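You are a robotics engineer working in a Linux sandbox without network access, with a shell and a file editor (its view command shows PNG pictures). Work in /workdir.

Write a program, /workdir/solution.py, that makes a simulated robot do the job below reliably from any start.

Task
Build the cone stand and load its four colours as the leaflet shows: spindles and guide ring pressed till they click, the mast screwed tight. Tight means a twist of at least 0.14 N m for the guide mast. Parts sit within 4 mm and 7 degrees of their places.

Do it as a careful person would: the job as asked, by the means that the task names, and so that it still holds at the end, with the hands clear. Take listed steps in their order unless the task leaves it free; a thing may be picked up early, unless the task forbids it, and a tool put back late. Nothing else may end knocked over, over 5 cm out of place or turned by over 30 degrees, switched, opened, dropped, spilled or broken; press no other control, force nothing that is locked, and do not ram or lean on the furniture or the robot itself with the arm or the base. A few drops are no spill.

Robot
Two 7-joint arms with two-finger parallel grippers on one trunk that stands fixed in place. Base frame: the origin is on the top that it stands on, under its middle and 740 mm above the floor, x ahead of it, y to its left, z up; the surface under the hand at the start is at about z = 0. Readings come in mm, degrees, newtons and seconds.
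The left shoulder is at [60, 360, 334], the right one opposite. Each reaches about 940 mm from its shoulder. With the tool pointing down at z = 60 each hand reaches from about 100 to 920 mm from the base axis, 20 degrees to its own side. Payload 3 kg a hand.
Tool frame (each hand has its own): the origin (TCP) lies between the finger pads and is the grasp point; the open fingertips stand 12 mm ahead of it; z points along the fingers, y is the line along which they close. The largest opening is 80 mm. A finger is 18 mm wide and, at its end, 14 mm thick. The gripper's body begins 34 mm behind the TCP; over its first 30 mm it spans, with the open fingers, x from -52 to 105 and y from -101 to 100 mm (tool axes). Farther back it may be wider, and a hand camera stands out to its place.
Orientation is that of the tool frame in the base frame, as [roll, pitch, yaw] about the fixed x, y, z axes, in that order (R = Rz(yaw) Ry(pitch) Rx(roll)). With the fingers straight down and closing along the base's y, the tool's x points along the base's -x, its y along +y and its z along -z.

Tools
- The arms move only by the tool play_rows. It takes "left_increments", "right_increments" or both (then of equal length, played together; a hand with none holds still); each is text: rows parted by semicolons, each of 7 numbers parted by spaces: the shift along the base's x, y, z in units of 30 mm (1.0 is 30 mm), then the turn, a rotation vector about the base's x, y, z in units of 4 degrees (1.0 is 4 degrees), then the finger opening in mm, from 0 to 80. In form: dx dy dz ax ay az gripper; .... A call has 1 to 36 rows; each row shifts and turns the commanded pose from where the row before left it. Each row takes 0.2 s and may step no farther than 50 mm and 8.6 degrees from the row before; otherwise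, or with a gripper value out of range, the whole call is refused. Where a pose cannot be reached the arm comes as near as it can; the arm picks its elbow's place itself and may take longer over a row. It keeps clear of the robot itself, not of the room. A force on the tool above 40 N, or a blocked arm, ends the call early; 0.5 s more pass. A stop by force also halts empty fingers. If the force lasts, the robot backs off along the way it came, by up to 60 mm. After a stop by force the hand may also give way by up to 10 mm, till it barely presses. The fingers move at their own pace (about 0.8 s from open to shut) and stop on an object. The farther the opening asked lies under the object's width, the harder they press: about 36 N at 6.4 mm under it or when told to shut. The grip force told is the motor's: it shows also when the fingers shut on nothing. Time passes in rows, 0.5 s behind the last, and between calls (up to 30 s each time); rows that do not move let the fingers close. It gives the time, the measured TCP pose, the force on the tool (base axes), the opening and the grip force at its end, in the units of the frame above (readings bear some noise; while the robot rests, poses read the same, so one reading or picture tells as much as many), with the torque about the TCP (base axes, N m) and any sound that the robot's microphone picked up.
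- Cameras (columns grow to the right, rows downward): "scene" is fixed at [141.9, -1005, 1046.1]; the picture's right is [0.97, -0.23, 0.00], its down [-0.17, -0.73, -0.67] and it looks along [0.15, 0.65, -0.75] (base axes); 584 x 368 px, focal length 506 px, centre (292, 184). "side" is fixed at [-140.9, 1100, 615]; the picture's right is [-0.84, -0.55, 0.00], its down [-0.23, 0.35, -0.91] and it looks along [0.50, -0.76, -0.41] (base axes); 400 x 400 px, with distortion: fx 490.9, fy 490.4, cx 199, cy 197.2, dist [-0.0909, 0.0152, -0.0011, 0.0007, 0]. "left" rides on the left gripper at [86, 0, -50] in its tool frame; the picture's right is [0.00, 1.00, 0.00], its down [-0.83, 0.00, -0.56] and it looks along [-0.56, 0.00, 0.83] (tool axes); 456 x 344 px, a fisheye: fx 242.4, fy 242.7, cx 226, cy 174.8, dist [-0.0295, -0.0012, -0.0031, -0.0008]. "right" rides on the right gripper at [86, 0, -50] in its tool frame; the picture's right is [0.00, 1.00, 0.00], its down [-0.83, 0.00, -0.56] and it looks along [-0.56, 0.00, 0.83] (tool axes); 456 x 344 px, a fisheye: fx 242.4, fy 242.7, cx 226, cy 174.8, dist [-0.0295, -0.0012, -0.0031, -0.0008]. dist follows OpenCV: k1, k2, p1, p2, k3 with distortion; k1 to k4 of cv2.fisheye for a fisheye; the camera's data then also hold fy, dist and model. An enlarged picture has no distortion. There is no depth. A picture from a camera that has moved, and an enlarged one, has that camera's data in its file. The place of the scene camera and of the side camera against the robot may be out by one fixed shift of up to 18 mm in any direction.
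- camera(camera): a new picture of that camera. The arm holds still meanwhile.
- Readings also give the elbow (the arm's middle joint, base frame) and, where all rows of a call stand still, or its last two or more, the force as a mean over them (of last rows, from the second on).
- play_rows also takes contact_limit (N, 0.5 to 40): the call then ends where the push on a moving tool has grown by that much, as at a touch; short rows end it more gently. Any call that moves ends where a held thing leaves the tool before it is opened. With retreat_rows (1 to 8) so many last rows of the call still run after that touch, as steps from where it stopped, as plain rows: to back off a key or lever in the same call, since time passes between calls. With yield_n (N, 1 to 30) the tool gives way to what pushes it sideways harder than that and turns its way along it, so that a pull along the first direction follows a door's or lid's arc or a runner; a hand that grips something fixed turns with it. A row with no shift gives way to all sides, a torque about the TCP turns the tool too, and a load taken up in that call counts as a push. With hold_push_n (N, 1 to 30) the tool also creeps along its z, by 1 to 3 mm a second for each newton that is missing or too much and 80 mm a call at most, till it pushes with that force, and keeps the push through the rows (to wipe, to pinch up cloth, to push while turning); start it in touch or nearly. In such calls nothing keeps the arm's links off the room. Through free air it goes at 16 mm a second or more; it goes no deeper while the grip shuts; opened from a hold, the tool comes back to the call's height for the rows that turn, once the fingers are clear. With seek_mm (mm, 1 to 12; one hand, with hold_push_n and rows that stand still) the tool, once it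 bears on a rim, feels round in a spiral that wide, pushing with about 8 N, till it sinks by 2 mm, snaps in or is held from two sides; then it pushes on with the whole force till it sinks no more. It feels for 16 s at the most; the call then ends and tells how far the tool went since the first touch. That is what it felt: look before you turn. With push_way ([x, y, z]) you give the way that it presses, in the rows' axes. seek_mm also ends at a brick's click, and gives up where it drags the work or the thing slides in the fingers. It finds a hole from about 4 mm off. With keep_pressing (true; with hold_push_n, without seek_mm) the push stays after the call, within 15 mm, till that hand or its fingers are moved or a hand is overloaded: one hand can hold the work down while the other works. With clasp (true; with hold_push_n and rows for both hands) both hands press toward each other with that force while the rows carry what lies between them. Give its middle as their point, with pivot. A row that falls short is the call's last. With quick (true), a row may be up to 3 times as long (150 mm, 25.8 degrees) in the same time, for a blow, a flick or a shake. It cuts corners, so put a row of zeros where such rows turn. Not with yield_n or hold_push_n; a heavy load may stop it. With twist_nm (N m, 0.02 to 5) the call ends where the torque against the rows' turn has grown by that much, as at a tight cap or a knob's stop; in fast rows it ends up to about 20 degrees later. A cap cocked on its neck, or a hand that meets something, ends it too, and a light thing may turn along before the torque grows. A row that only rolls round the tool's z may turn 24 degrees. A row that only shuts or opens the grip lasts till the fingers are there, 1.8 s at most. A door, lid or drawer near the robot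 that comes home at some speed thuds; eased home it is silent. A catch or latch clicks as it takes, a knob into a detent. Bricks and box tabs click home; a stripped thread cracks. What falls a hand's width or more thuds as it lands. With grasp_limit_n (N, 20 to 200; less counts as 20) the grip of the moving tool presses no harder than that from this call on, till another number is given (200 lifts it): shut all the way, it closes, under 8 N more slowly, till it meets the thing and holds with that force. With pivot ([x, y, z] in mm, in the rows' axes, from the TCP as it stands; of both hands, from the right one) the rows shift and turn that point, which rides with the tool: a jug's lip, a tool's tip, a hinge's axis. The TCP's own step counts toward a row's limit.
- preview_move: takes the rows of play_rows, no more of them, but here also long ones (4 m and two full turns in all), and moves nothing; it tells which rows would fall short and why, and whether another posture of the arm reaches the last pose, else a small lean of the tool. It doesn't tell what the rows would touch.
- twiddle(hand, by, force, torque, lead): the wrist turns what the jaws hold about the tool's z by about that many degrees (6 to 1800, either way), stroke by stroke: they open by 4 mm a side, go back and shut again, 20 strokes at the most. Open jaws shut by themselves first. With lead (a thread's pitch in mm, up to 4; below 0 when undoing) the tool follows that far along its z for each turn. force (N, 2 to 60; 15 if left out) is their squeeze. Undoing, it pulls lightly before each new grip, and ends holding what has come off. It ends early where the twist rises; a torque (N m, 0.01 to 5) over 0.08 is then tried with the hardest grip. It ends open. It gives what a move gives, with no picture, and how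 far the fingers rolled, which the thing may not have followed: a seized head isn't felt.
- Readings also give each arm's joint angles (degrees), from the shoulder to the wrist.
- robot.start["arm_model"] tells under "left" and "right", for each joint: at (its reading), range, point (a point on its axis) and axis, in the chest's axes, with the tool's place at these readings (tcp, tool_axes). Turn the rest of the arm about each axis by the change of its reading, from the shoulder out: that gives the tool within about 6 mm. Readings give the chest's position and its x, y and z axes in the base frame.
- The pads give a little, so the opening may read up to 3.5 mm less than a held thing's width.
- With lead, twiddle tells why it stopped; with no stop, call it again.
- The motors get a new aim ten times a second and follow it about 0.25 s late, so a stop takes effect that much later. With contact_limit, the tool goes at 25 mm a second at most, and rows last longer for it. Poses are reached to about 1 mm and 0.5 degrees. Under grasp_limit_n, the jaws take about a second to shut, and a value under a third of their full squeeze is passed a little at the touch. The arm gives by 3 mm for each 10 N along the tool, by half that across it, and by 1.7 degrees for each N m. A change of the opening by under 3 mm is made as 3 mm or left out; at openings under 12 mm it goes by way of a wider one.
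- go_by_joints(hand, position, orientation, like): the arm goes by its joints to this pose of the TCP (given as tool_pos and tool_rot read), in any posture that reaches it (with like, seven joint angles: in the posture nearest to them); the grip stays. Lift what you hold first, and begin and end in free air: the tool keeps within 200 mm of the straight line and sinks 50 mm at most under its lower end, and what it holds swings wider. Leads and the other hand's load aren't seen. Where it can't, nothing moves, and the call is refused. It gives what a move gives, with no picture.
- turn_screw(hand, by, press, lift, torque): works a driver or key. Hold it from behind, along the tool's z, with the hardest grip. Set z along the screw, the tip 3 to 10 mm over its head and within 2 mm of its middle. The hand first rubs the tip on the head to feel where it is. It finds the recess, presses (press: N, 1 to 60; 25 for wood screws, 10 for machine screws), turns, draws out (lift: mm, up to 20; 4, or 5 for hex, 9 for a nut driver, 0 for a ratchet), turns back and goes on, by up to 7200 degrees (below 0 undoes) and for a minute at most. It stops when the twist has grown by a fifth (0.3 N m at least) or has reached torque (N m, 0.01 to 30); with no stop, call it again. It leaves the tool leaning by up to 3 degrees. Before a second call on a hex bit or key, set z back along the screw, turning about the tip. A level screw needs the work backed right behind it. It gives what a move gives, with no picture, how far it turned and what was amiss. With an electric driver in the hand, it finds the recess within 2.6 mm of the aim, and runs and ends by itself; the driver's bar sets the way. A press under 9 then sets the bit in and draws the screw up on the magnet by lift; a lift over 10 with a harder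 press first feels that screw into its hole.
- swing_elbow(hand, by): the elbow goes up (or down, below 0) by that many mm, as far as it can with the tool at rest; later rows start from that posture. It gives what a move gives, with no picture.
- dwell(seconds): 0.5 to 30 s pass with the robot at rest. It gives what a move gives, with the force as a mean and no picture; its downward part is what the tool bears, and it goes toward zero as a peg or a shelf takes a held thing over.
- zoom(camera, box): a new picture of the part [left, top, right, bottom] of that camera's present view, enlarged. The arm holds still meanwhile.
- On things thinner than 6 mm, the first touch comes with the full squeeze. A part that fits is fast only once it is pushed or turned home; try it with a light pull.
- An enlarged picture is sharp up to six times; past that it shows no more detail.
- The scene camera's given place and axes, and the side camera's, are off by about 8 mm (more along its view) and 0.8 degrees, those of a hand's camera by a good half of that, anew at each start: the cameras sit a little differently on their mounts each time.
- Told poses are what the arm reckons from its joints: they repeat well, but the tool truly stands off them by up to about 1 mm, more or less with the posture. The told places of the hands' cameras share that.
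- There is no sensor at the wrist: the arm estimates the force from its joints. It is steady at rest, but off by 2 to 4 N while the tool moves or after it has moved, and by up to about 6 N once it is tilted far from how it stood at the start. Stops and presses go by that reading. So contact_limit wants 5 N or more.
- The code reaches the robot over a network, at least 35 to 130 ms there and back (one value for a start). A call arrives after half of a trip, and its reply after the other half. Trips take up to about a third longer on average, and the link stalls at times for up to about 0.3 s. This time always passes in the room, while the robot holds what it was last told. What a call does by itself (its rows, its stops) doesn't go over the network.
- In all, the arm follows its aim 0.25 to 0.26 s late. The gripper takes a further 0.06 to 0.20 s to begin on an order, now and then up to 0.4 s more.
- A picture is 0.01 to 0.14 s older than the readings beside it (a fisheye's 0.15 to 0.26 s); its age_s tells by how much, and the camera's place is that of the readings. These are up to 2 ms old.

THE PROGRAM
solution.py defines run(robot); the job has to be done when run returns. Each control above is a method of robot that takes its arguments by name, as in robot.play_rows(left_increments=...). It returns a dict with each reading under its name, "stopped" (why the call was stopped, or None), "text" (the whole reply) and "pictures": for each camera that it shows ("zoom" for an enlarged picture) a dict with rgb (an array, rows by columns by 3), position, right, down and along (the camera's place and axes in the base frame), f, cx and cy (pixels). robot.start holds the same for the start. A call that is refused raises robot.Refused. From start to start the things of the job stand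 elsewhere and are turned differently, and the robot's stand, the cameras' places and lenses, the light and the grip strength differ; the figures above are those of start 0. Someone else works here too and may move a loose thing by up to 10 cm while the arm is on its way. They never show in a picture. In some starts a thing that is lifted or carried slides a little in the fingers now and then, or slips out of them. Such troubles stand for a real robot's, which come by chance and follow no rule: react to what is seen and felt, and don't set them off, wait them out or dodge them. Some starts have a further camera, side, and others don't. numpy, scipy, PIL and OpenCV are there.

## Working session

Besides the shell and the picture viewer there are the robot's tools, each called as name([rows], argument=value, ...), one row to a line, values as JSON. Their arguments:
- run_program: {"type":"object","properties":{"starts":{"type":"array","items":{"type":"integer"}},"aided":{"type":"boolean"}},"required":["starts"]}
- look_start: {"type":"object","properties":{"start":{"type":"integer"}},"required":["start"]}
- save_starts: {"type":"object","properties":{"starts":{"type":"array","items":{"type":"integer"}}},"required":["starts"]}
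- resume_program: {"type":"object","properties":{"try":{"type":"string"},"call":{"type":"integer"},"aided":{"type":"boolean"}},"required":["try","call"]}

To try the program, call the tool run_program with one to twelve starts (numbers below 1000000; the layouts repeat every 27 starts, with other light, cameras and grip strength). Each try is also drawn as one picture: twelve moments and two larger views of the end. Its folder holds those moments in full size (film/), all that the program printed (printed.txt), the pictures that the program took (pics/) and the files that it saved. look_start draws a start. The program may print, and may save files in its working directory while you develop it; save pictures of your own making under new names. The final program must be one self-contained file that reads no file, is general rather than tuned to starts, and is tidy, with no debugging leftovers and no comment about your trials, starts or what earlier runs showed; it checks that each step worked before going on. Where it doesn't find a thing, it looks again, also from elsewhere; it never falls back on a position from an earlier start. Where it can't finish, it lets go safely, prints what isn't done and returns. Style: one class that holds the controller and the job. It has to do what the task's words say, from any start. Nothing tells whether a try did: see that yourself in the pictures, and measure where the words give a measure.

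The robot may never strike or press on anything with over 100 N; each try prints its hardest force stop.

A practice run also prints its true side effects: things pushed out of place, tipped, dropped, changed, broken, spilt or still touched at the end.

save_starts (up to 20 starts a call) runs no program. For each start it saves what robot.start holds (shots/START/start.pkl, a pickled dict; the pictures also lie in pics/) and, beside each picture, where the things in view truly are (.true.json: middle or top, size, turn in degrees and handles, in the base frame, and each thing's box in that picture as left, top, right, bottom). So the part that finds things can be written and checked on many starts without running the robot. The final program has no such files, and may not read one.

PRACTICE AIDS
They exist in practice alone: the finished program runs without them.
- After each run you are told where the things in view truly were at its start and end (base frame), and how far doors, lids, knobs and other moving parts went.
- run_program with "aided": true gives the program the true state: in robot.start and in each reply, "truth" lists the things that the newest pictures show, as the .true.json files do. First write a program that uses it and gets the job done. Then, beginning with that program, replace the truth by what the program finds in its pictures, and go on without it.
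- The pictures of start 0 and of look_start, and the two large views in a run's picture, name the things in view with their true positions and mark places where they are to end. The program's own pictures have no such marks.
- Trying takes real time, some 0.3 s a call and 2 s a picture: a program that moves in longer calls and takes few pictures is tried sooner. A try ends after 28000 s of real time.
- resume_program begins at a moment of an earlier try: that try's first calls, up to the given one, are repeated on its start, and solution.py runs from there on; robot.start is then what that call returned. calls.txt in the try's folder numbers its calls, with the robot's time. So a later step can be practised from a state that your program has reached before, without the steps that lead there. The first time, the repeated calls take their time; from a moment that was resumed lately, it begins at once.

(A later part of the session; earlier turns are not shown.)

run_program(starts=[143,144,145,146,147,148,149,150,151,152,153,154])

```text
start 143: the program ran to its end; ended at 1057 s after 529 calls; force stops 0; side effects: none; picture: runs/044_start143/film.png
truly, at the start (base frame, mm): cone stand base middle [364.0, 2.0, 8.0], turned -79.0 degrees; felt pad middle [169.0, 228.0, 5.0], turned -120.0 degrees; red embroidery cone middle [405.0, -155.0, 50.0], turned -90.0 degrees; felt pad middle [268.0, 298.0, 5.0], turned -123.0 degrees; yellow embroidery cone middle [152.0, -163.0, 50.0], turned -129.0 degrees; felt pad middle [396.0, 303.0, 5.0], turned -87.0 degrees; green embroidery cone middle [398.0, -255.0, 50.0], turned -62.0 degrees; felt pad middle [284.0, 433.0, 5.0], turned -81.0 degrees; blue embroidery cone middle [184.0, -63.0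, 50.0], turned -92.0 degrees; cone spindle middle [284.0, 193.0, 52.0], turned -90.0 degrees; cone spindle middle [334.0, 193.0, 52.0], turned -90.0 degrees; cone spindle middle [384.0, 193.0, 52.0], turned -90.0 degrees; cone spindle middle [434.0, 192.0, 52.0], turned -90.0 degrees; guide mast middle [484.0, 192.0, 95.0], turned -90.0 degrees; guide ring middle [245.0, -302.0, 13.0], turned -92.0 degrees; ribbon reel middle [701.0, 500.0, 11.0], turned -101.0 degrees
truly, at the end (base frame, mm): cone stand base middle [364.0, 2.0, 8.0], turned -79.0 degrees; felt pad middle [324.0, -57.0, 20.0], turned -154.0 degrees; red embroidery cone middle [403.0, 60.0, 74.0], turned -110.0 degrees; felt pad middle [404.0, 61.0, 20.0], turned -174.0 degrees; yellow embroidery cone middle [423.0, -38.0, 74.0], turned -132.0 degrees; felt pad middle [306.0, 41.0, 20.0], turned -166.0 degrees; green embroidery cone middle [306.0, 43.0, 74.0], turned 9.0 degrees; felt pad middle [422.0, -38.0, 20.0], turned -176.0 degrees; blue embroidery cone middle [323.0, -56.0, 74.0], turned -96.0 degrees; cone spindle middle [324.0, -56.0, 47.0], turned -110.0 degrees; cone spindle middle [306.0, 42.0, 47.0], turned -34.0 degrees; cone spindle middle [422.0, -38.0, 47.0], turned 146.0 degrees; cone spindle middle [404.0, 60.0, 47.0], turned -124.0 degrees; guide mast middle [364.0, 2.0, 90.0], turned -78.0 degrees; guide ring middle [364.0, 2.0, 178.0], turned -33.0 degrees; spindle block middle [384.0, 192.0, 10.0], turned -91.0 degrees
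Trying again: the right hand met something on its way down to the felt pad
The cone stand is built and loaded.

start 144: the program ran to its end; ended at 998 s after 519 calls; force stops 0; side effects: none; picture: runs/044_start144/film.png
truly, at the start (base frame, mm): cone stand base middle [358.0, -19.0, 8.0], turned -93.0 degrees; felt pad middle [292.0, 304.0, 5.0], turned -74.0 degrees; red embroidery cone middle [421.0, -186.0, 50.0], turned -89.0 degrees; felt pad middle [303.0, 418.0, 5.0], turned -55.0 degrees; yellow embroidery cone middle [181.0, -213.0, 50.0], turned -123.0 degrees; felt pad middle [437.0, 311.0, 5.0], turned -109.0 degrees; green embroidery cone middle [471.0, -285.0, 50.0], turned -77.0 degrees; felt pad middle [421.0, 427.0, 5.0], turned -113.0 degrees; blue embroidery cone middle [276.0, -176.0, 50.0], turned -90.0 degrees; cone spindle middle [285.0, 214.0, 52.0], turned -103.0 degrees; cone spindle middle [334.0, 203.0, 52.0], turned -103.0 degrees; cone spindle middle [383.0, 192.0, 52.0], turned -103.0 degrees; cone spindle middle [431.0, 180.0, 52.0], turned -103.0 degrees; guide mast middle [480.0, 169.0, 95.0], turned -103.0 degrees; guide ring middle [202.0, -391.0, 13.0], turned -92.0 degrees; cone stand leaflet middle [654.0, -13.0, 133.0], turned -87.0 degrees
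truly, at the end (base frame, mm): cone stand base middle [358.0, -19.0, 8.0], turned -93.0 degrees; felt pad middle [306.0, -67.0, 20.0], turned 162.0 degrees; red embroidery cone middle [412.0, 27.0, 74.0], turned -31.0 degrees; felt pad middle [311.0, 34.0, 20.0], turned 105.0 degrees; yellow embroidery cone middle [406.0, -72.0, 74.0], turned -112.0 degrees; felt pad middle [405.0, -73.0, 20.0], turned -175.0 degrees; green embroidery cone middle [309.0, 33.0, 74.0], turned -19.0 degrees; felt pad middle [410.0, 28.0, 20.0], turned -132.0 degrees; blue embroidery cone middle [306.0, -67.0, 74.0], turned -107.0 degrees; cone spindle middle [306.0, -66.0, 47.0], turned -169.0 degrees; cone spindle middle [311.0, 33.0, 47.0], turned 42.0 degrees; cone spindle middle [405.0, -72.0, 47.0], turned -92.0 degrees; cone spindle middle [411.0, 28.0, 47.0], turned -49.0 degrees; guide mast middle [358.0, -19.0, 90.0], turned 161.0 degrees; guide ring middle [358.0, -19.0, 178.0], turned -3.0 degrees; yarn cake middle [740.0, -165.0, 550.0], turned -89.0 degrees
Trying again: the fingers missed the guide ring
The cone stand is built and loaded.

start 145: the program ran to its end; ended at 1012 s after 526 calls; force stops 0; side effects: none; picture: runs/044_start145/film.png
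truly, at the start (base frame, mm): cone stand base middle [317.0, 1.0, 8.0], turned -86.0 degrees; felt pad middle [273.0, 315.0, 5.0], turned -81.0 degrees; red embroidery cone middle [401.0, -182.0, 50.0], turned -88.0 degrees; felt pad middle [261.0, 423.0, 5.0], turned -85.0 degrees; yellow embroidery cone middle [245.0, -245.0, 50.0], turned -85.0 degrees; felt pad middle [431.0, 301.0, 5.0], turned -98.0 degrees; green embroidery cone middle [333.0, -262.0, 50.0], turned -82.0 degrees; felt pad middle [463.0, 387.0, 5.0], turned -71.0 degrees; blue embroidery cone middle [324.0, -177.0, 50.0], turned -83.0 degrees; cone spindle middle [289.0, 183.0, 52.0], turned -83.0 degrees; cone spindle middle [338.0, 189.0, 52.0], turned -83.0 degrees; cone spindle middle [388.0, 196.0, 52.0], turned -83.0 degrees; cone spindle middle [438.0, 202.0, 52.0], turned -83.0 degrees; guide mast middle [487.0, 208.0, 95.0], turned -83.0 degrees; guide ring middle [270.0, -433.0, 13.0], turned -84.0 degrees; cone stand leaflet middle [618.0, -112.0, 133.0], turned -75.0 degrees
truly, at the end (base frame, mm): cone stand base middle [317.0, 1.0, 8.0], turned -86.0 degrees; felt pad middle [364.0, 53.0, 20.0], turned -63.0 degrees; red embroidery cone middle [363.0, 54.0, 74.0], turned -160.0 degrees; felt pad middle [264.0, 48.0, 20.0], turned 79.0 degrees; yellow embroidery cone middle [370.0, -46.0, 74.0], turned -156.0 degrees; felt pad middle [370.0, -47.0, 20.0], turned -139.0 degrees; green embroidery cone middle [265.0, 48.0, 74.0], turned -19.0 degrees; felt pad middle [271.0, -52.0, 20.0], turned -159.0 degrees; blue embroidery cone middle [269.0, -52.0, 74.0], turned -123.0 degrees; cone spindle middle [270.0, -52.0, 47.0], turned 35.0 degrees; cone spindle middle [264.0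, 48.0, 47.0], turned 48.0 degrees; cone spindle middle [370.0, -46.0, 47.0], turned -86.0 degrees; cone spindle middle [364.0, 54.0, 47.0], turned -42.0 degrees; guide mast middle [317.0, 1.0, 90.0], turned -82.0 degrees; guide ring middle [317.0, 1.0, 178.0], turned 4.0 degrees; yarn cake middle [740.0, -370.0, 550.0], turned -95.0 degrees
Trying again: the blue cone slipped out of the left hand
The cone stand is built and loaded.

start 146: the program ran to its end; ended at 1001 s after 513 calls; force stops 0; side effects: none; picture: runs/044_start146/film.png
truly, at the start (base frame, mm): cone stand base middle [332.0, 11.0, 8.0], turned -101.0 degrees; felt pad middle [159.0, 251.0, 5.0], turned -111.0 degrees; red embroidery cone middle [493.0, -114.0, 50.0], turned -103.0 degrees; felt pad middle [248.0, 389.0, 5.0], turned -89.0 degrees; yellow embroidery cone middle [261.0, -249.0, 50.0], turned -115.0 degrees; felt pad middle [428.0, 294.0, 5.0], turned -98.0 degrees; green embroidery cone middle [458.0, -262.0, 50.0], turned -75.0 degrees; felt pad middle [526.0, 348.0, 5.0], turned -99.0 degrees; blue embroidery cone middle [335.0, -154.0, 50.0], turned -84.0 degrees; cone spindle middle [273.0, 173.0, 52.0], turned -80.0 degrees; cone spindle middle [323.0, 182.0, 52.0], turned -80.0 degrees; cone spindle middle [372.0, 191.0, 52.0], turned -80.0 degrees; cone spindle middle [421.0, 200.0, 52.0], turned -80.0 degrees; guide mast middle [470.0, 209.0, 95.0], turned -80.0 degrees; guide ring middle [393.0, -434.0, 13.0], turned -58.0 degrees; cone stand leaflet middle [663.0, 52.0, 133.0], turned -93.0 degrees
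truly, at the end (base frame, mm): cone stand base middle [332.0, 10.0, 8.0], turned -101.0 degrees; felt pad middle [274.0, -29.0, 20.0], turned -164.0 degrees; red embroidery cone middle [389.0, 50.0, 74.0], turned -159.0 degrees; felt pad middle [390.0, 50.0, 20.0], turned -86.0 degrees; yellow embroidery cone middle [370.0, -48.0, 74.0], turned -141.0 degrees; felt pad middle [372.0, -48.0, 20.0], turned -154.0 degrees; green embroidery cone middle [292.0, 68.0, 74.0], turned -41.0 degrees; felt pad middle [293.0, 69.0, 20.0], turned -19.0 degrees; blue embroidery cone middle [273.0, -30.0, 74.0], turned -125.0 degrees; cone spindle middle [274.0, -29.0, 47.0], turned 20.0 degrees; cone spindle middle [293.0, 69.0, 47.0], turned -56.0 degrees; cone spindle middle [372.0, -48.0, 47.0], turned -101.0 degrees; cone spindle middle [391.0, 50.0, 47.0], turned -57.0 degrees; guide mast middle [332.0, 10.0, 90.0], turned -82.0 degrees; guide ring middle [332.0, 10.0, 178.0], turned -10.0 degrees; yarn cake middle [740.0, -165.0, 550.0], turned -89.0 degrees
The cone stand is built and loaded.

start 147: the program ran to its end; ended at 1096 s after 526 calls; force stops 0; side effects: none; picture: runs/044_start147/film.png
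truly, at the start (base frame, mm): cone stand base middle [306.0, 11.0, 8.0], turned -98.0 degrees; felt pad middle [223.0, 283.0, 5.0], turned -83.0 degrees; red embroidery cone middle [436.0, -164.0, 50.0], turned -81.0 degrees; felt pad middle [304.0, 420.0, 5.0], turned -74.0 degrees; yellow embroidery cone middle [171.0, -239.0, 50.0], turned -113.0 degrees; felt pad middle [350.0, 299.0, 5.0], turned -103.0 degrees; green embroidery cone middle [401.0, -265.0, 50.0], turned -112.0 degrees; felt pad middle [456.0, 341.0, 5.0], turned -68.0 degrees; blue embroidery cone middle [282.0, -158.0, 50.0], turned -111.0 degrees; cone spindle middle [206.0, 196.0, 52.0], turned -92.0 degrees; cone spindle middle [256.0, 194.0, 52.0], turned -92.0 degrees; cone spindle middle [306.0, 192.0, 52.0], turned -92.0 degrees; cone spindle middle [356.0, 189.0, 52.0], turned -92.0 degrees; guide mast middle [406.0, 187.0, 95.0], turned -92.0 degrees; guide ring middle [276.0, -433.0, 13.0], turned -72.0 degrees; cone stand leaflet middle [629.0, -97.0, 133.0], turned -89.0 degrees
truly, at the end (base frame, mm): cone stand base middle [306.0, 11.0, 8.0], turned -98.0 degrees; felt pad middle [362.0, 54.0, 20.0], turned -115.0 degrees; red embroidery cone middle [363.0, 53.0, 74.0], turned -28.0 degrees; felt pad middle [250.0, -31.0, 20.0], turned 172.0 degrees; yellow embroidery cone middle [348.0, -46.0, 74.0], turned -106.0 degrees; felt pad middle [348.0, -46.0, 20.0], turned 174.0 degrees; green embroidery cone middle [264.0, 69.0, 74.0], turned 121.0 degrees; felt pad middle [264.0, 68.0, 20.0], turned 150.0 degrees; blue embroidery cone middle [248.0, -32.0, 74.0], turned -150.0 degrees; cone spindle middle [249.0, -31.0, 47.0], turned -143.0 degrees; cone spindle middle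 [263.0, 68.0, 47.0], turned 37.0 degrees; cone spindle middle [348.0, -46.0, 47.0], turned -157.0 degrees; cone spindle middle [362.0, 53.0, 47.0], turned -53.0 degrees; guide mast middle [306.0, 11.0, 90.0], turned -99.0 degrees; guide ring middle [306.0, 11.0, 178.0], turned -8.0 degrees; yarn cake middle [740.0, -370.0, 550.0], turned -95.0 degrees
Trying again: there is no clear way for the right hand
The cone stand is built and loaded.

start 148: the program ran to its end; ended at 992 s after 512 calls; force stops 0; side effects: none; picture: runs/044_start148/film.png
truly, at the start (base frame, mm): cone stand base middle [374.0, 14.0, 8.0], turned -84.0 degrees; felt pad middle [173.0, 252.0, 5.0], turned -64.0 degrees; red embroidery cone middle [407.0, -165.0, 50.0], turned -124.0 degrees; felt pad middle [265.0, 316.0, 5.0], turned -88.0 degrees; yellow embroidery cone middle [248.0, -267.0, 50.0], turned -99.0 degrees; felt pad middle [429.0, 300.0, 5.0], turned -69.0 degrees; green embroidery cone middle [374.0, -263.0, 50.0], turned -58.0 degrees; felt pad middle [431.0, 404.0, 5.0], turned -116.0 degrees; blue embroidery cone middle [202.0, -109.0, 50.0], turned -63.0 degrees; cone spindle middle [264.0, 209.0, 52.0], turned -93.0 degrees; cone spindle middle [314.0, 207.0, 52.0], turned -93.0 degrees; cone spindle middle [364.0, 204.0, 52.0], turned -93.0 degrees; cone spindle middle [414.0, 201.0, 52.0], turned -93.0 degrees; guide mast middle [464.0, 198.0, 95.0], turned -93.0 degrees; guide ring middle [366.0, -418.0, 13.0], turned -60.0 degrees; cone stand leaflet middle [674.0, 14.0, 133.0], turned -87.0 degrees
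truly, at the end (base frame, mm): cone stand base middle [374.0, 14.0, 8.0], turned -84.0 degrees; felt pad middle [429.0, -30.0, 20.0], turned -58.0 degrees; red embroidery cone middle [418.0, 70.0, 74.0], turned -148.0 degrees; felt pad middle [419.0, 69.0, 20.0], turned -114.0 degrees; yellow embroidery cone middle [429.0, -31.0, 74.0], turned -123.0 degrees; felt pad middle [329.0, -41.0, 20.0], turned -107.0 degrees; green embroidery cone middle [319.0, 59.0, 74.0], turned 9.0 degrees; felt pad middle [320.0, 58.0, 20.0], turned 68.0 degrees; blue embroidery cone middle [329.0, -40.0, 74.0], turned -71.0 degrees; cone spindle middle [329.0, -41.0, 47.0], turned -114.0 degrees; cone spindle middle [319.0, 58.0, 47.0], turned 52.0 degrees; cone spindle middle [429.0, -31.0, 47.0], turned 141.0 degrees; cone spindle middle [418.0, 69.0, 47.0], turned -129.0 degrees; guide mast middle [374.0, 14.0, 90.0], turned -97.0 degrees; guide ring middle [374.0, 14.0, 178.0], turned 7.0 degrees; yarn cake middle [740.0, -370.0, 550.0], turned -95.0 degrees
The cone stand is built and loaded.

start 149: the program ran to its end; ended at 935 s after 498 calls; force stops 0; side effects: none; picture: runs/044_start149/film.png
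truly, at the start (base frame, mm): cone stand base middle [335.0, 12.0, 8.0], turned -103.0 degrees; felt pad middle [295.0, 301.0, 5.0], turned -92.0 degrees; red embroidery cone middle [365.0, -157.0, 50.0], turned -84.0 degrees; felt pad middle [192.0, 284.0, 5.0], turned -96.0 degrees; yellow embroidery cone middle [179.0, -284.0, 50.0], turned -126.0 degrees; felt pad middle [373.0, 299.0, 5.0], turned -90.0 degrees; green embroidery cone middle [367.0, -239.0, 50.0], turned -69.0 degrees; felt pad middle [478.0, 419.0, 5.0], turned -59.0 degrees; blue embroidery cone middle [273.0, -193.0, 50.0], turned -101.0 degrees; cone spindle middle [206.0, 201.0, 52.0], turned -92.0 degrees; cone spindle middle [255.0, 199.0, 52.0], turned -92.0 degrees; cone spindle middle [305.0, 197.0, 52.0], turned -92.0 degrees; cone spindle middle [355.0, 195.0, 52.0], turned -92.0 degrees; guide mast middle [405.0, 193.0, 95.0], turned -92.0 degrees; guide ring middle [468.0, -398.0, 13.0], turned -83.0 degrees; cone stand leaflet middle [632.0, 87.0, 133.0], turned -82.0 degrees
truly, at the end (base frame, mm): cone stand base middle [335.0, 11.0, 8.0], turned -103.0 degrees; felt pad middle [371.0, -49.0, 20.0], turned 151.0 degrees; red embroidery cone middle [396.0, 47.0, 74.0], turned -68.0 degrees; felt pad middle [298.0, 71.0, 20.0], turned 11.0 degrees; yellow embroidery cone middle [372.0, -48.0, 74.0], turned -170.0 degrees; felt pad middle [395.0, 48.0, 20.0], turned -104.0 degrees; green embroidery cone middle [299.0, 71.0, 74.0], turned -22.0 degrees; felt pad middle [275.0, -26.0, 20.0], turned -178.0 degrees; blue embroidery cone middle [274.0, -26.0, 74.0], turned -130.0 degrees; cone spindle middle [275.0, -26.0, 47.0], turned -147.0 degrees; cone spindle middle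 [298.0, 72.0, 47.0], turned 31.0 degrees; cone spindle middle [372.0, -49.0, 47.0], turned -103.0 degrees; cone spindle middle [395.0, 49.0, 47.0], turned -58.0 degrees; guide mast middle [335.0, 11.0, 90.0], turned -99.0 degrees; guide ring middle [335.0, 11.0, 178.0], turned -13.0 degrees; yarn cake middle [740.0, -370.0, 550.0], turned -95.0 degrees
The cone stand is built and loaded.

start 150: the program ran to its end; ended at 1009 s after 523 calls; force stops 0; side effects: none; picture: runs/044_start150/film.png
truly, at the start (base frame, mm): cone stand base middle [321.0, 0.0, 8.0], turned -102.0 degrees; felt pad middle [162.0, 239.0, 5.0], turned -90.0 degrees; red embroidery cone middle [403.0, -188.0, 50.0], turned -108.0 degrees; felt pad middle [297.0, 335.0, 5.0], turned -81.0 degrees; yellow embroidery cone middle [201.0, -231.0, 50.0], turned -126.0 degrees; felt pad middle [399.0, 294.0, 5.0], turned -101.0 degrees; green embroidery cone middle [508.0, -215.0, 50.0], turned -71.0 degrees; felt pad middle [410.0, 394.0, 5.0], turned -100.0 degrees; blue embroidery cone middle [315.0, -206.0, 50.0], turned -88.0 degrees; cone spindle middle [282.0, 196.0, 52.0], turned -96.0 degrees; cone spindle middle [331.0, 191.0, 52.0], turned -96.0 degrees; cone spindle middle [381.0, 186.0, 52.0], turned -96.0 degrees; cone spindle middle [431.0, 181.0, 52.0], turned -96.0 degrees; guide mast middle [481.0, 177.0, 95.0], turned -96.0 degrees; guide ring middle [383.0, -383.0, 13.0], turned -114.0 degrees; cone stand leaflet middle [642.0, 54.0, 133.0], turned -86.0 degrees
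truly, at the end (base frame, mm): cone stand base middle [321.0, 0.0, 8.0], turned -102.0 degrees; felt pad middle [283.0, 60.0, 20.0], turned 33.0 degrees; red embroidery cone middle [380.0, 36.0, 74.0], turned -76.0 degrees; felt pad middle [261.0, -38.0, 20.0], turned 153.0 degrees; yellow embroidery cone middle [359.0, -60.0, 74.0], turned -125.0 degrees; felt pad middle [380.0, 38.0, 20.0], turned -113.0 degrees; green embroidery cone middle [283.0, 59.0, 74.0], turned -53.0 degrees; felt pad middle [359.0, -60.0, 20.0], turned -129.0 degrees; blue embroidery cone middle [261.0, -38.0, 74.0], turned -129.0 degrees; cone spindle middle [261.0, -38.0, 47.0], turned 4.0 degrees; cone spindle middle [282.0, 60.0, 47.0], turned 33.0 degrees; cone spindle middle [359.0, -60.0, 47.0], turned -177.0 degrees; cone spindle middle [380.0, 38.0, 47.0], turned -58.0 degrees; guide mast middle [321.0, 0.0, 90.0], turned -116.0 degrees; guide ring middle [321.0, 0.0, 178.0], turned -102.0 degrees; yarn cake middle [740.0, 379.0, 550.0], turned -93.0 degrees
Trying again: the felt pad slipped out of the left hand
The cone stand is built and loaded.

start 151: the program ran to its end; ended at 1099 s after 528 calls; force stops 0; side effects: none; picture: runs/044_start151/film.png
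truly, at the start (base frame, mm): cone stand base middle [336.0, 37.0, 8.0], turned -90.0 degrees; felt pad middle [275.0, 294.0, 5.0], turned -97.0 degrees; red embroidery cone middle [419.0, -174.0, 50.0], turned -115.0 degrees; felt pad middle [257.0, 425.0, 5.0], turned -93.0 degrees; yellow embroidery cone middle [320.0, -270.0, 50.0], turned -99.0 degrees; felt pad middle [440.0, 308.0, 5.0], turned -99.0 degrees; green embroidery cone middle [419.0, -275.0, 50.0], turned -87.0 degrees; felt pad middle [352.0, 322.0, 5.0], turned -88.0 degrees; blue embroidery cone middle [227.0, -176.0, 50.0], turned -91.0 degrees; cone spindle middle [242.0, 186.0, 52.0], turned -83.0 degrees; cone spindle middle [292.0, 192.0, 52.0], turned -83.0 degrees; cone spindle middle [341.0, 199.0, 52.0], turned -83.0 degrees; cone spindle middle [391.0, 205.0, 52.0], turned -83.0 degrees; guide mast middle [440.0, 212.0, 95.0], turned -83.0 degrees; guide ring middle [291.0, -452.0, 13.0], turned -119.0 degrees; cone stand leaflet middle [615.0, -80.0, 133.0], turned -82.0 degrees
truly, at the end (base frame, mm): cone stand base middle [336.0, 37.0, 8.0], turned -90.0 degrees; felt pad middle [385.0, 86.0, 20.0], turned -82.0 degrees; red embroidery cone middle [386.0, 86.0, 74.0], turned -54.0 degrees; felt pad middle [386.0, -13.0, 20.0], turned 166.0 degrees; yellow embroidery cone middle [388.0, -12.0, 74.0], turned -129.0 degrees; felt pad middle [286.0, -13.0, 20.0], turned -144.0 degrees; green embroidery cone middle [287.0, 87.0, 74.0], turned 154.0 degrees; felt pad middle [286.0, 86.0, 20.0], turned 106.0 degrees; blue embroidery cone middle [286.0, -14.0, 74.0], turned -106.0 degrees; cone spindle middle [286.0, -14.0, 47.0], turned 31.0 degrees; cone spindle middle [286.0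, 86.0, 47.0], turned 46.0 degrees; cone spindle middle [386.0, -13.0, 47.0], turned -89.0 degrees; cone spindle middle [386.0, 87.0, 47.0], turned -44.0 degrees; guide mast middle [336.0, 37.0, 90.0], turned -72.0 degrees; guide ring middle [336.0, 37.0, 178.0], turned -44.0 degrees; yarn cake middle [740.0, -370.0, 550.0], turned -95.0 degrees
Trying again: the felt pad is not where it was
The cone stand is built and loaded.

start 152: the program ran to its end; ended at 1154 s after 588 calls; force stops 0; side effects: none; picture: runs/044_start152/film.png
truly, at the start (base frame, mm): cone stand base middle [321.0, -20.0, 8.0], turned -89.0 degrees; felt pad middle [209.0, 243.0, 5.0], turned -112.0 degrees; red embroidery cone middle [478.0, -129.0, 50.0], turned -95.0 degrees; felt pad middle [297.0, 319.0, 5.0], turned -89.0 degrees; yellow embroidery cone middle [289.0, -253.0, 50.0], turned -56.0 degrees; felt pad middle [399.0, 318.0, 5.0], turned -92.0 degrees; green embroidery cone middle [519.0, -248.0, 50.0], turned -105.0 degrees; felt pad middle [410.0, 406.0, 5.0], turned -92.0 degrees; blue embroidery cone middle [156.0, -123.0, 50.0], turned -117.0 degrees; cone spindle middle [292.0, 214.0, 52.0], turned -92.0 degrees; cone spindle middle [342.0, 213.0, 52.0], turned -92.0 degrees; cone spindle middle [392.0, 212.0, 52.0], turned -92.0 degrees; cone spindle middle [442.0, 210.0, 52.0], turned -92.0 degrees; guide mast middle [492.0, 209.0, 95.0], turned -92.0 degrees; guide ring middle [413.0, -435.0, 13.0], turned -85.0 degrees; cone stand leaflet middle [679.0, 39.0, 133.0], turned -94.0 degrees
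truly, at the end (base frame, mm): cone stand base middle [321.0, -20.0, 8.0], turned -89.0 degrees; felt pad middle [370.0, 30.0, 20.0], turned -54.0 degrees; red embroidery cone middle [370.0, 30.0, 74.0], turned -139.0 degrees; felt pad middle [270.0, 30.0, 20.0], turned 166.0 degrees; yellow embroidery cone middle [372.0, -70.0, 74.0], turned -71.0 degrees; felt pad middle [272.0, -70.0, 20.0], turned -152.0 degrees; green embroidery cone middle [271.0, 30.0, 74.0], turned -74.0 degrees; felt pad middle [371.0, -70.0, 20.0], turned 159.0 degrees; blue embroidery cone middle [271.0, -71.0, 74.0], turned -132.0 degrees; cone spindle middle [272.0, -70.0, 47.0], turned 122.0 degrees; cone spindle middle [271.0, 30.0, 47.0], turned 136.0 degrees; cone spindle middle [372.0, -69.0, 47.0], turned -164.0 degrees; cone spindle middle [371.0, 31.0, 47.0], turned -45.0 degrees; guide mast middle [321.0, -20.0, 90.0], turned -90.0 degrees; guide ring middle [321.0, -20.0, 178.0], turned -45.0 degrees; spindle block middle [392.0, 212.0, 10.0], turned -91.0 degrees
Trying again: the felt pad slipped out of the left hand
Trying again: the felt pad slipped out of the left hand
Trying again: the guide ring slipped out of the right hand
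The cone stand is built and loaded.

start 153: the program ran to its end; ended at 958 s after 494 calls; force stops 0; side effects: none; picture: runs/044_start153/film.png
truly, at the start (base frame, mm): cone stand base middle [345.0, 54.0, 8.0], turned -77.0 degrees; felt pad middle [223.0, 368.0, 5.0], turned -88.0 degrees; red embroidery cone middle [384.0, -142.0, 50.0], turned -84.0 degrees; felt pad middle [302.0, 462.0, 5.0], turned -106.0 degrees; yellow embroidery cone middle [179.0, -228.0, 50.0], turned -90.0 degrees; felt pad middle [482.0, 341.0, 5.0], turned -96.0 degrees; green embroidery cone middle [350.0, -224.0, 50.0], turned -74.0 degrees; felt pad middle [379.0, 362.0, 5.0], turned -92.0 degrees; blue embroidery cone middle [255.0, -116.0, 50.0], turned -59.0 degrees; cone spindle middle [172.0, 225.0, 52.0], turned -91.0 degrees; cone spindle middle [222.0, 225.0, 52.0], turned -91.0 degrees; cone spindle middle [272.0, 224.0, 52.0], turned -91.0 degrees; cone spindle middle [322.0, 223.0, 52.0], turned -91.0 degrees; guide mast middle [372.0, 223.0, 95.0], turned -91.0 degrees; guide ring middle [330.0, -394.0, 13.0], turned -65.0 degrees; cone stand leaflet middle [632.0, 64.0, 133.0], turned -100.0 degrees
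truly, at the end (base frame, mm): cone stand base middle [345.0, 54.0, 8.0], turned -77.0 degrees; felt pad middle [383.0, 114.0, 20.0], turned -75.0 degrees; red embroidery cone middle [383.0, 113.0, 74.0], turned -102.0 degrees; felt pad middle [284.0, 92.0, 20.0], turned 58.0 degrees; yellow embroidery cone middle [405.0, 15.0, 74.0], turned -78.0 degrees; felt pad middle [307.0, -5.0, 20.0], turned -174.0 degrees; green embroidery cone middle [287.0, 92.0, 74.0], turned 178.0 degrees; felt pad middle [405.0, 17.0, 20.0], turned -169.0 degrees; blue embroidery cone middle [306.0, -5.0, 74.0], turned -63.0 degrees; cone spindle middle [307.0, -6.0, 47.0], turned -122.0 degrees; cone spindle middle [285.0, 92.0, 47.0], turned 72.0 degrees; cone spindle middle [405.0, 17.0, 47.0], turned 148.0 degrees; cone spindle middle [383.0, 114.0, 47.0], turned -122.0 degrees; guide mast middle [345.0, 54.0, 90.0], turned -90.0 degrees; guide ring middle [345.0, 54.0, 178.0], turned -76.0 degrees; cone stand leaflet middle [632.0, 64.0, 133.0], turned -100.0 degrees
The cone stand is built and loaded.

start 154: the program ran to its end; ended at 1374 s after 716 calls; force stops 0; side effects: none; picture: runs/044_start154/film.png
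truly, at the start (base frame, mm): cone stand base middle [310.0, 14.0, 8.0], turned -108.0 degrees; felt pad middle [216.0, 291.0, 5.0], turned -58.0 degrees; red embroidery cone middle [392.0, -189.0, 50.0], turned -90.0 degrees; felt pad middle [292.0, 410.0, 5.0], turned -81.0 degrees; yellow embroidery cone middle [180.0, -212.0, 50.0], turned -105.0 degrees; felt pad middle [346.0, 281.0, 5.0], turned -110.0 degrees; green embroidery cone middle [285.0, -280.0, 50.0], turned -71.0 degrees; felt pad middle [380.0, 401.0, 5.0], turned -82.0 degrees; blue embroidery cone middle [282.0, -177.0, 50.0], turned -100.0 degrees; cone spindle middle [249.0, 182.0, 52.0], turned -87.0 degrees; cone spindle middle [298.0, 185.0, 52.0], turned -87.0 degrees; cone spindle middle [348.0, 188.0, 52.0], turned -87.0 degrees; cone spindle middle [398.0, 191.0, 52.0], turned -87.0 degrees; guide mast middle [448.0, 193.0, 95.0], turned -87.0 degrees; guide ring middle [393.0, -446.0, 13.0], turned -72.0 degrees; cone stand leaflet middle [608.0, -88.0, 133.0], turned -96.0 degrees
truly, at the end (base frame, mm): cone stand base middle [310.0, 14.0, 8.0], turned -108.0 degrees; felt pad middle [373.0, 45.0, 20.0], turned -47.0 degrees; red embroidery cone middle [374.0, 44.0, 74.0], turned -48.0 degrees; felt pad middle [278.0, 77.0, 20.0], turned 57.0 degrees; yellow embroidery cone middle [341.0, -50.0, 74.0], turned -109.0 degrees; felt pad middle [342.0, -50.0, 20.0], turned -158.0 degrees; green embroidery cone middle [278.0, 77.0, 74.0], turned -15.0 degrees; felt pad middle [247.0, -18.0, 20.0], turned -176.0 degrees; blue embroidery cone middle [248.0, -18.0, 74.0], turned -133.0 degrees; cone spindle middle [247.0, -18.0, 47.0], turned 13.0 degrees; cone spindle middle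 [278.0, 77.0, 47.0], turned 27.0 degrees; cone spindle middle [342.0, -49.0, 47.0], turned -167.0 degrees; cone spindle middle [373.0, 46.0, 47.0], turned -63.0 degrees; guide mast middle [310.0, 14.0, 90.0], turned -90.0 degrees; guide ring middle [310.0, 14.0, 178.0], turned -18.0 degrees; cone stand leaflet middle [608.0, -88.0, 133.0], turned -96.0 degrees
Trying again: the felt pad slipped out of the left hand
Trying again: the felt pad is not where it was
The cone stand is built and loaded.
```

```bash
cd /workdir && ls runs/044_start152 runs/044_start152/film | head -30
```

```text
runs/044_start152:
calls.txt
film
film.png
pics
printed.txt
solution.py

runs/044_start152/film:
00_0s.png
01_28s.png
02_65s.png
03_102s.png
04_157s.png
05_218s.png
06_396s.png
07_490s.png
08_679s.png
09_841s.png
10_1094s.png
11_1154s.png
```

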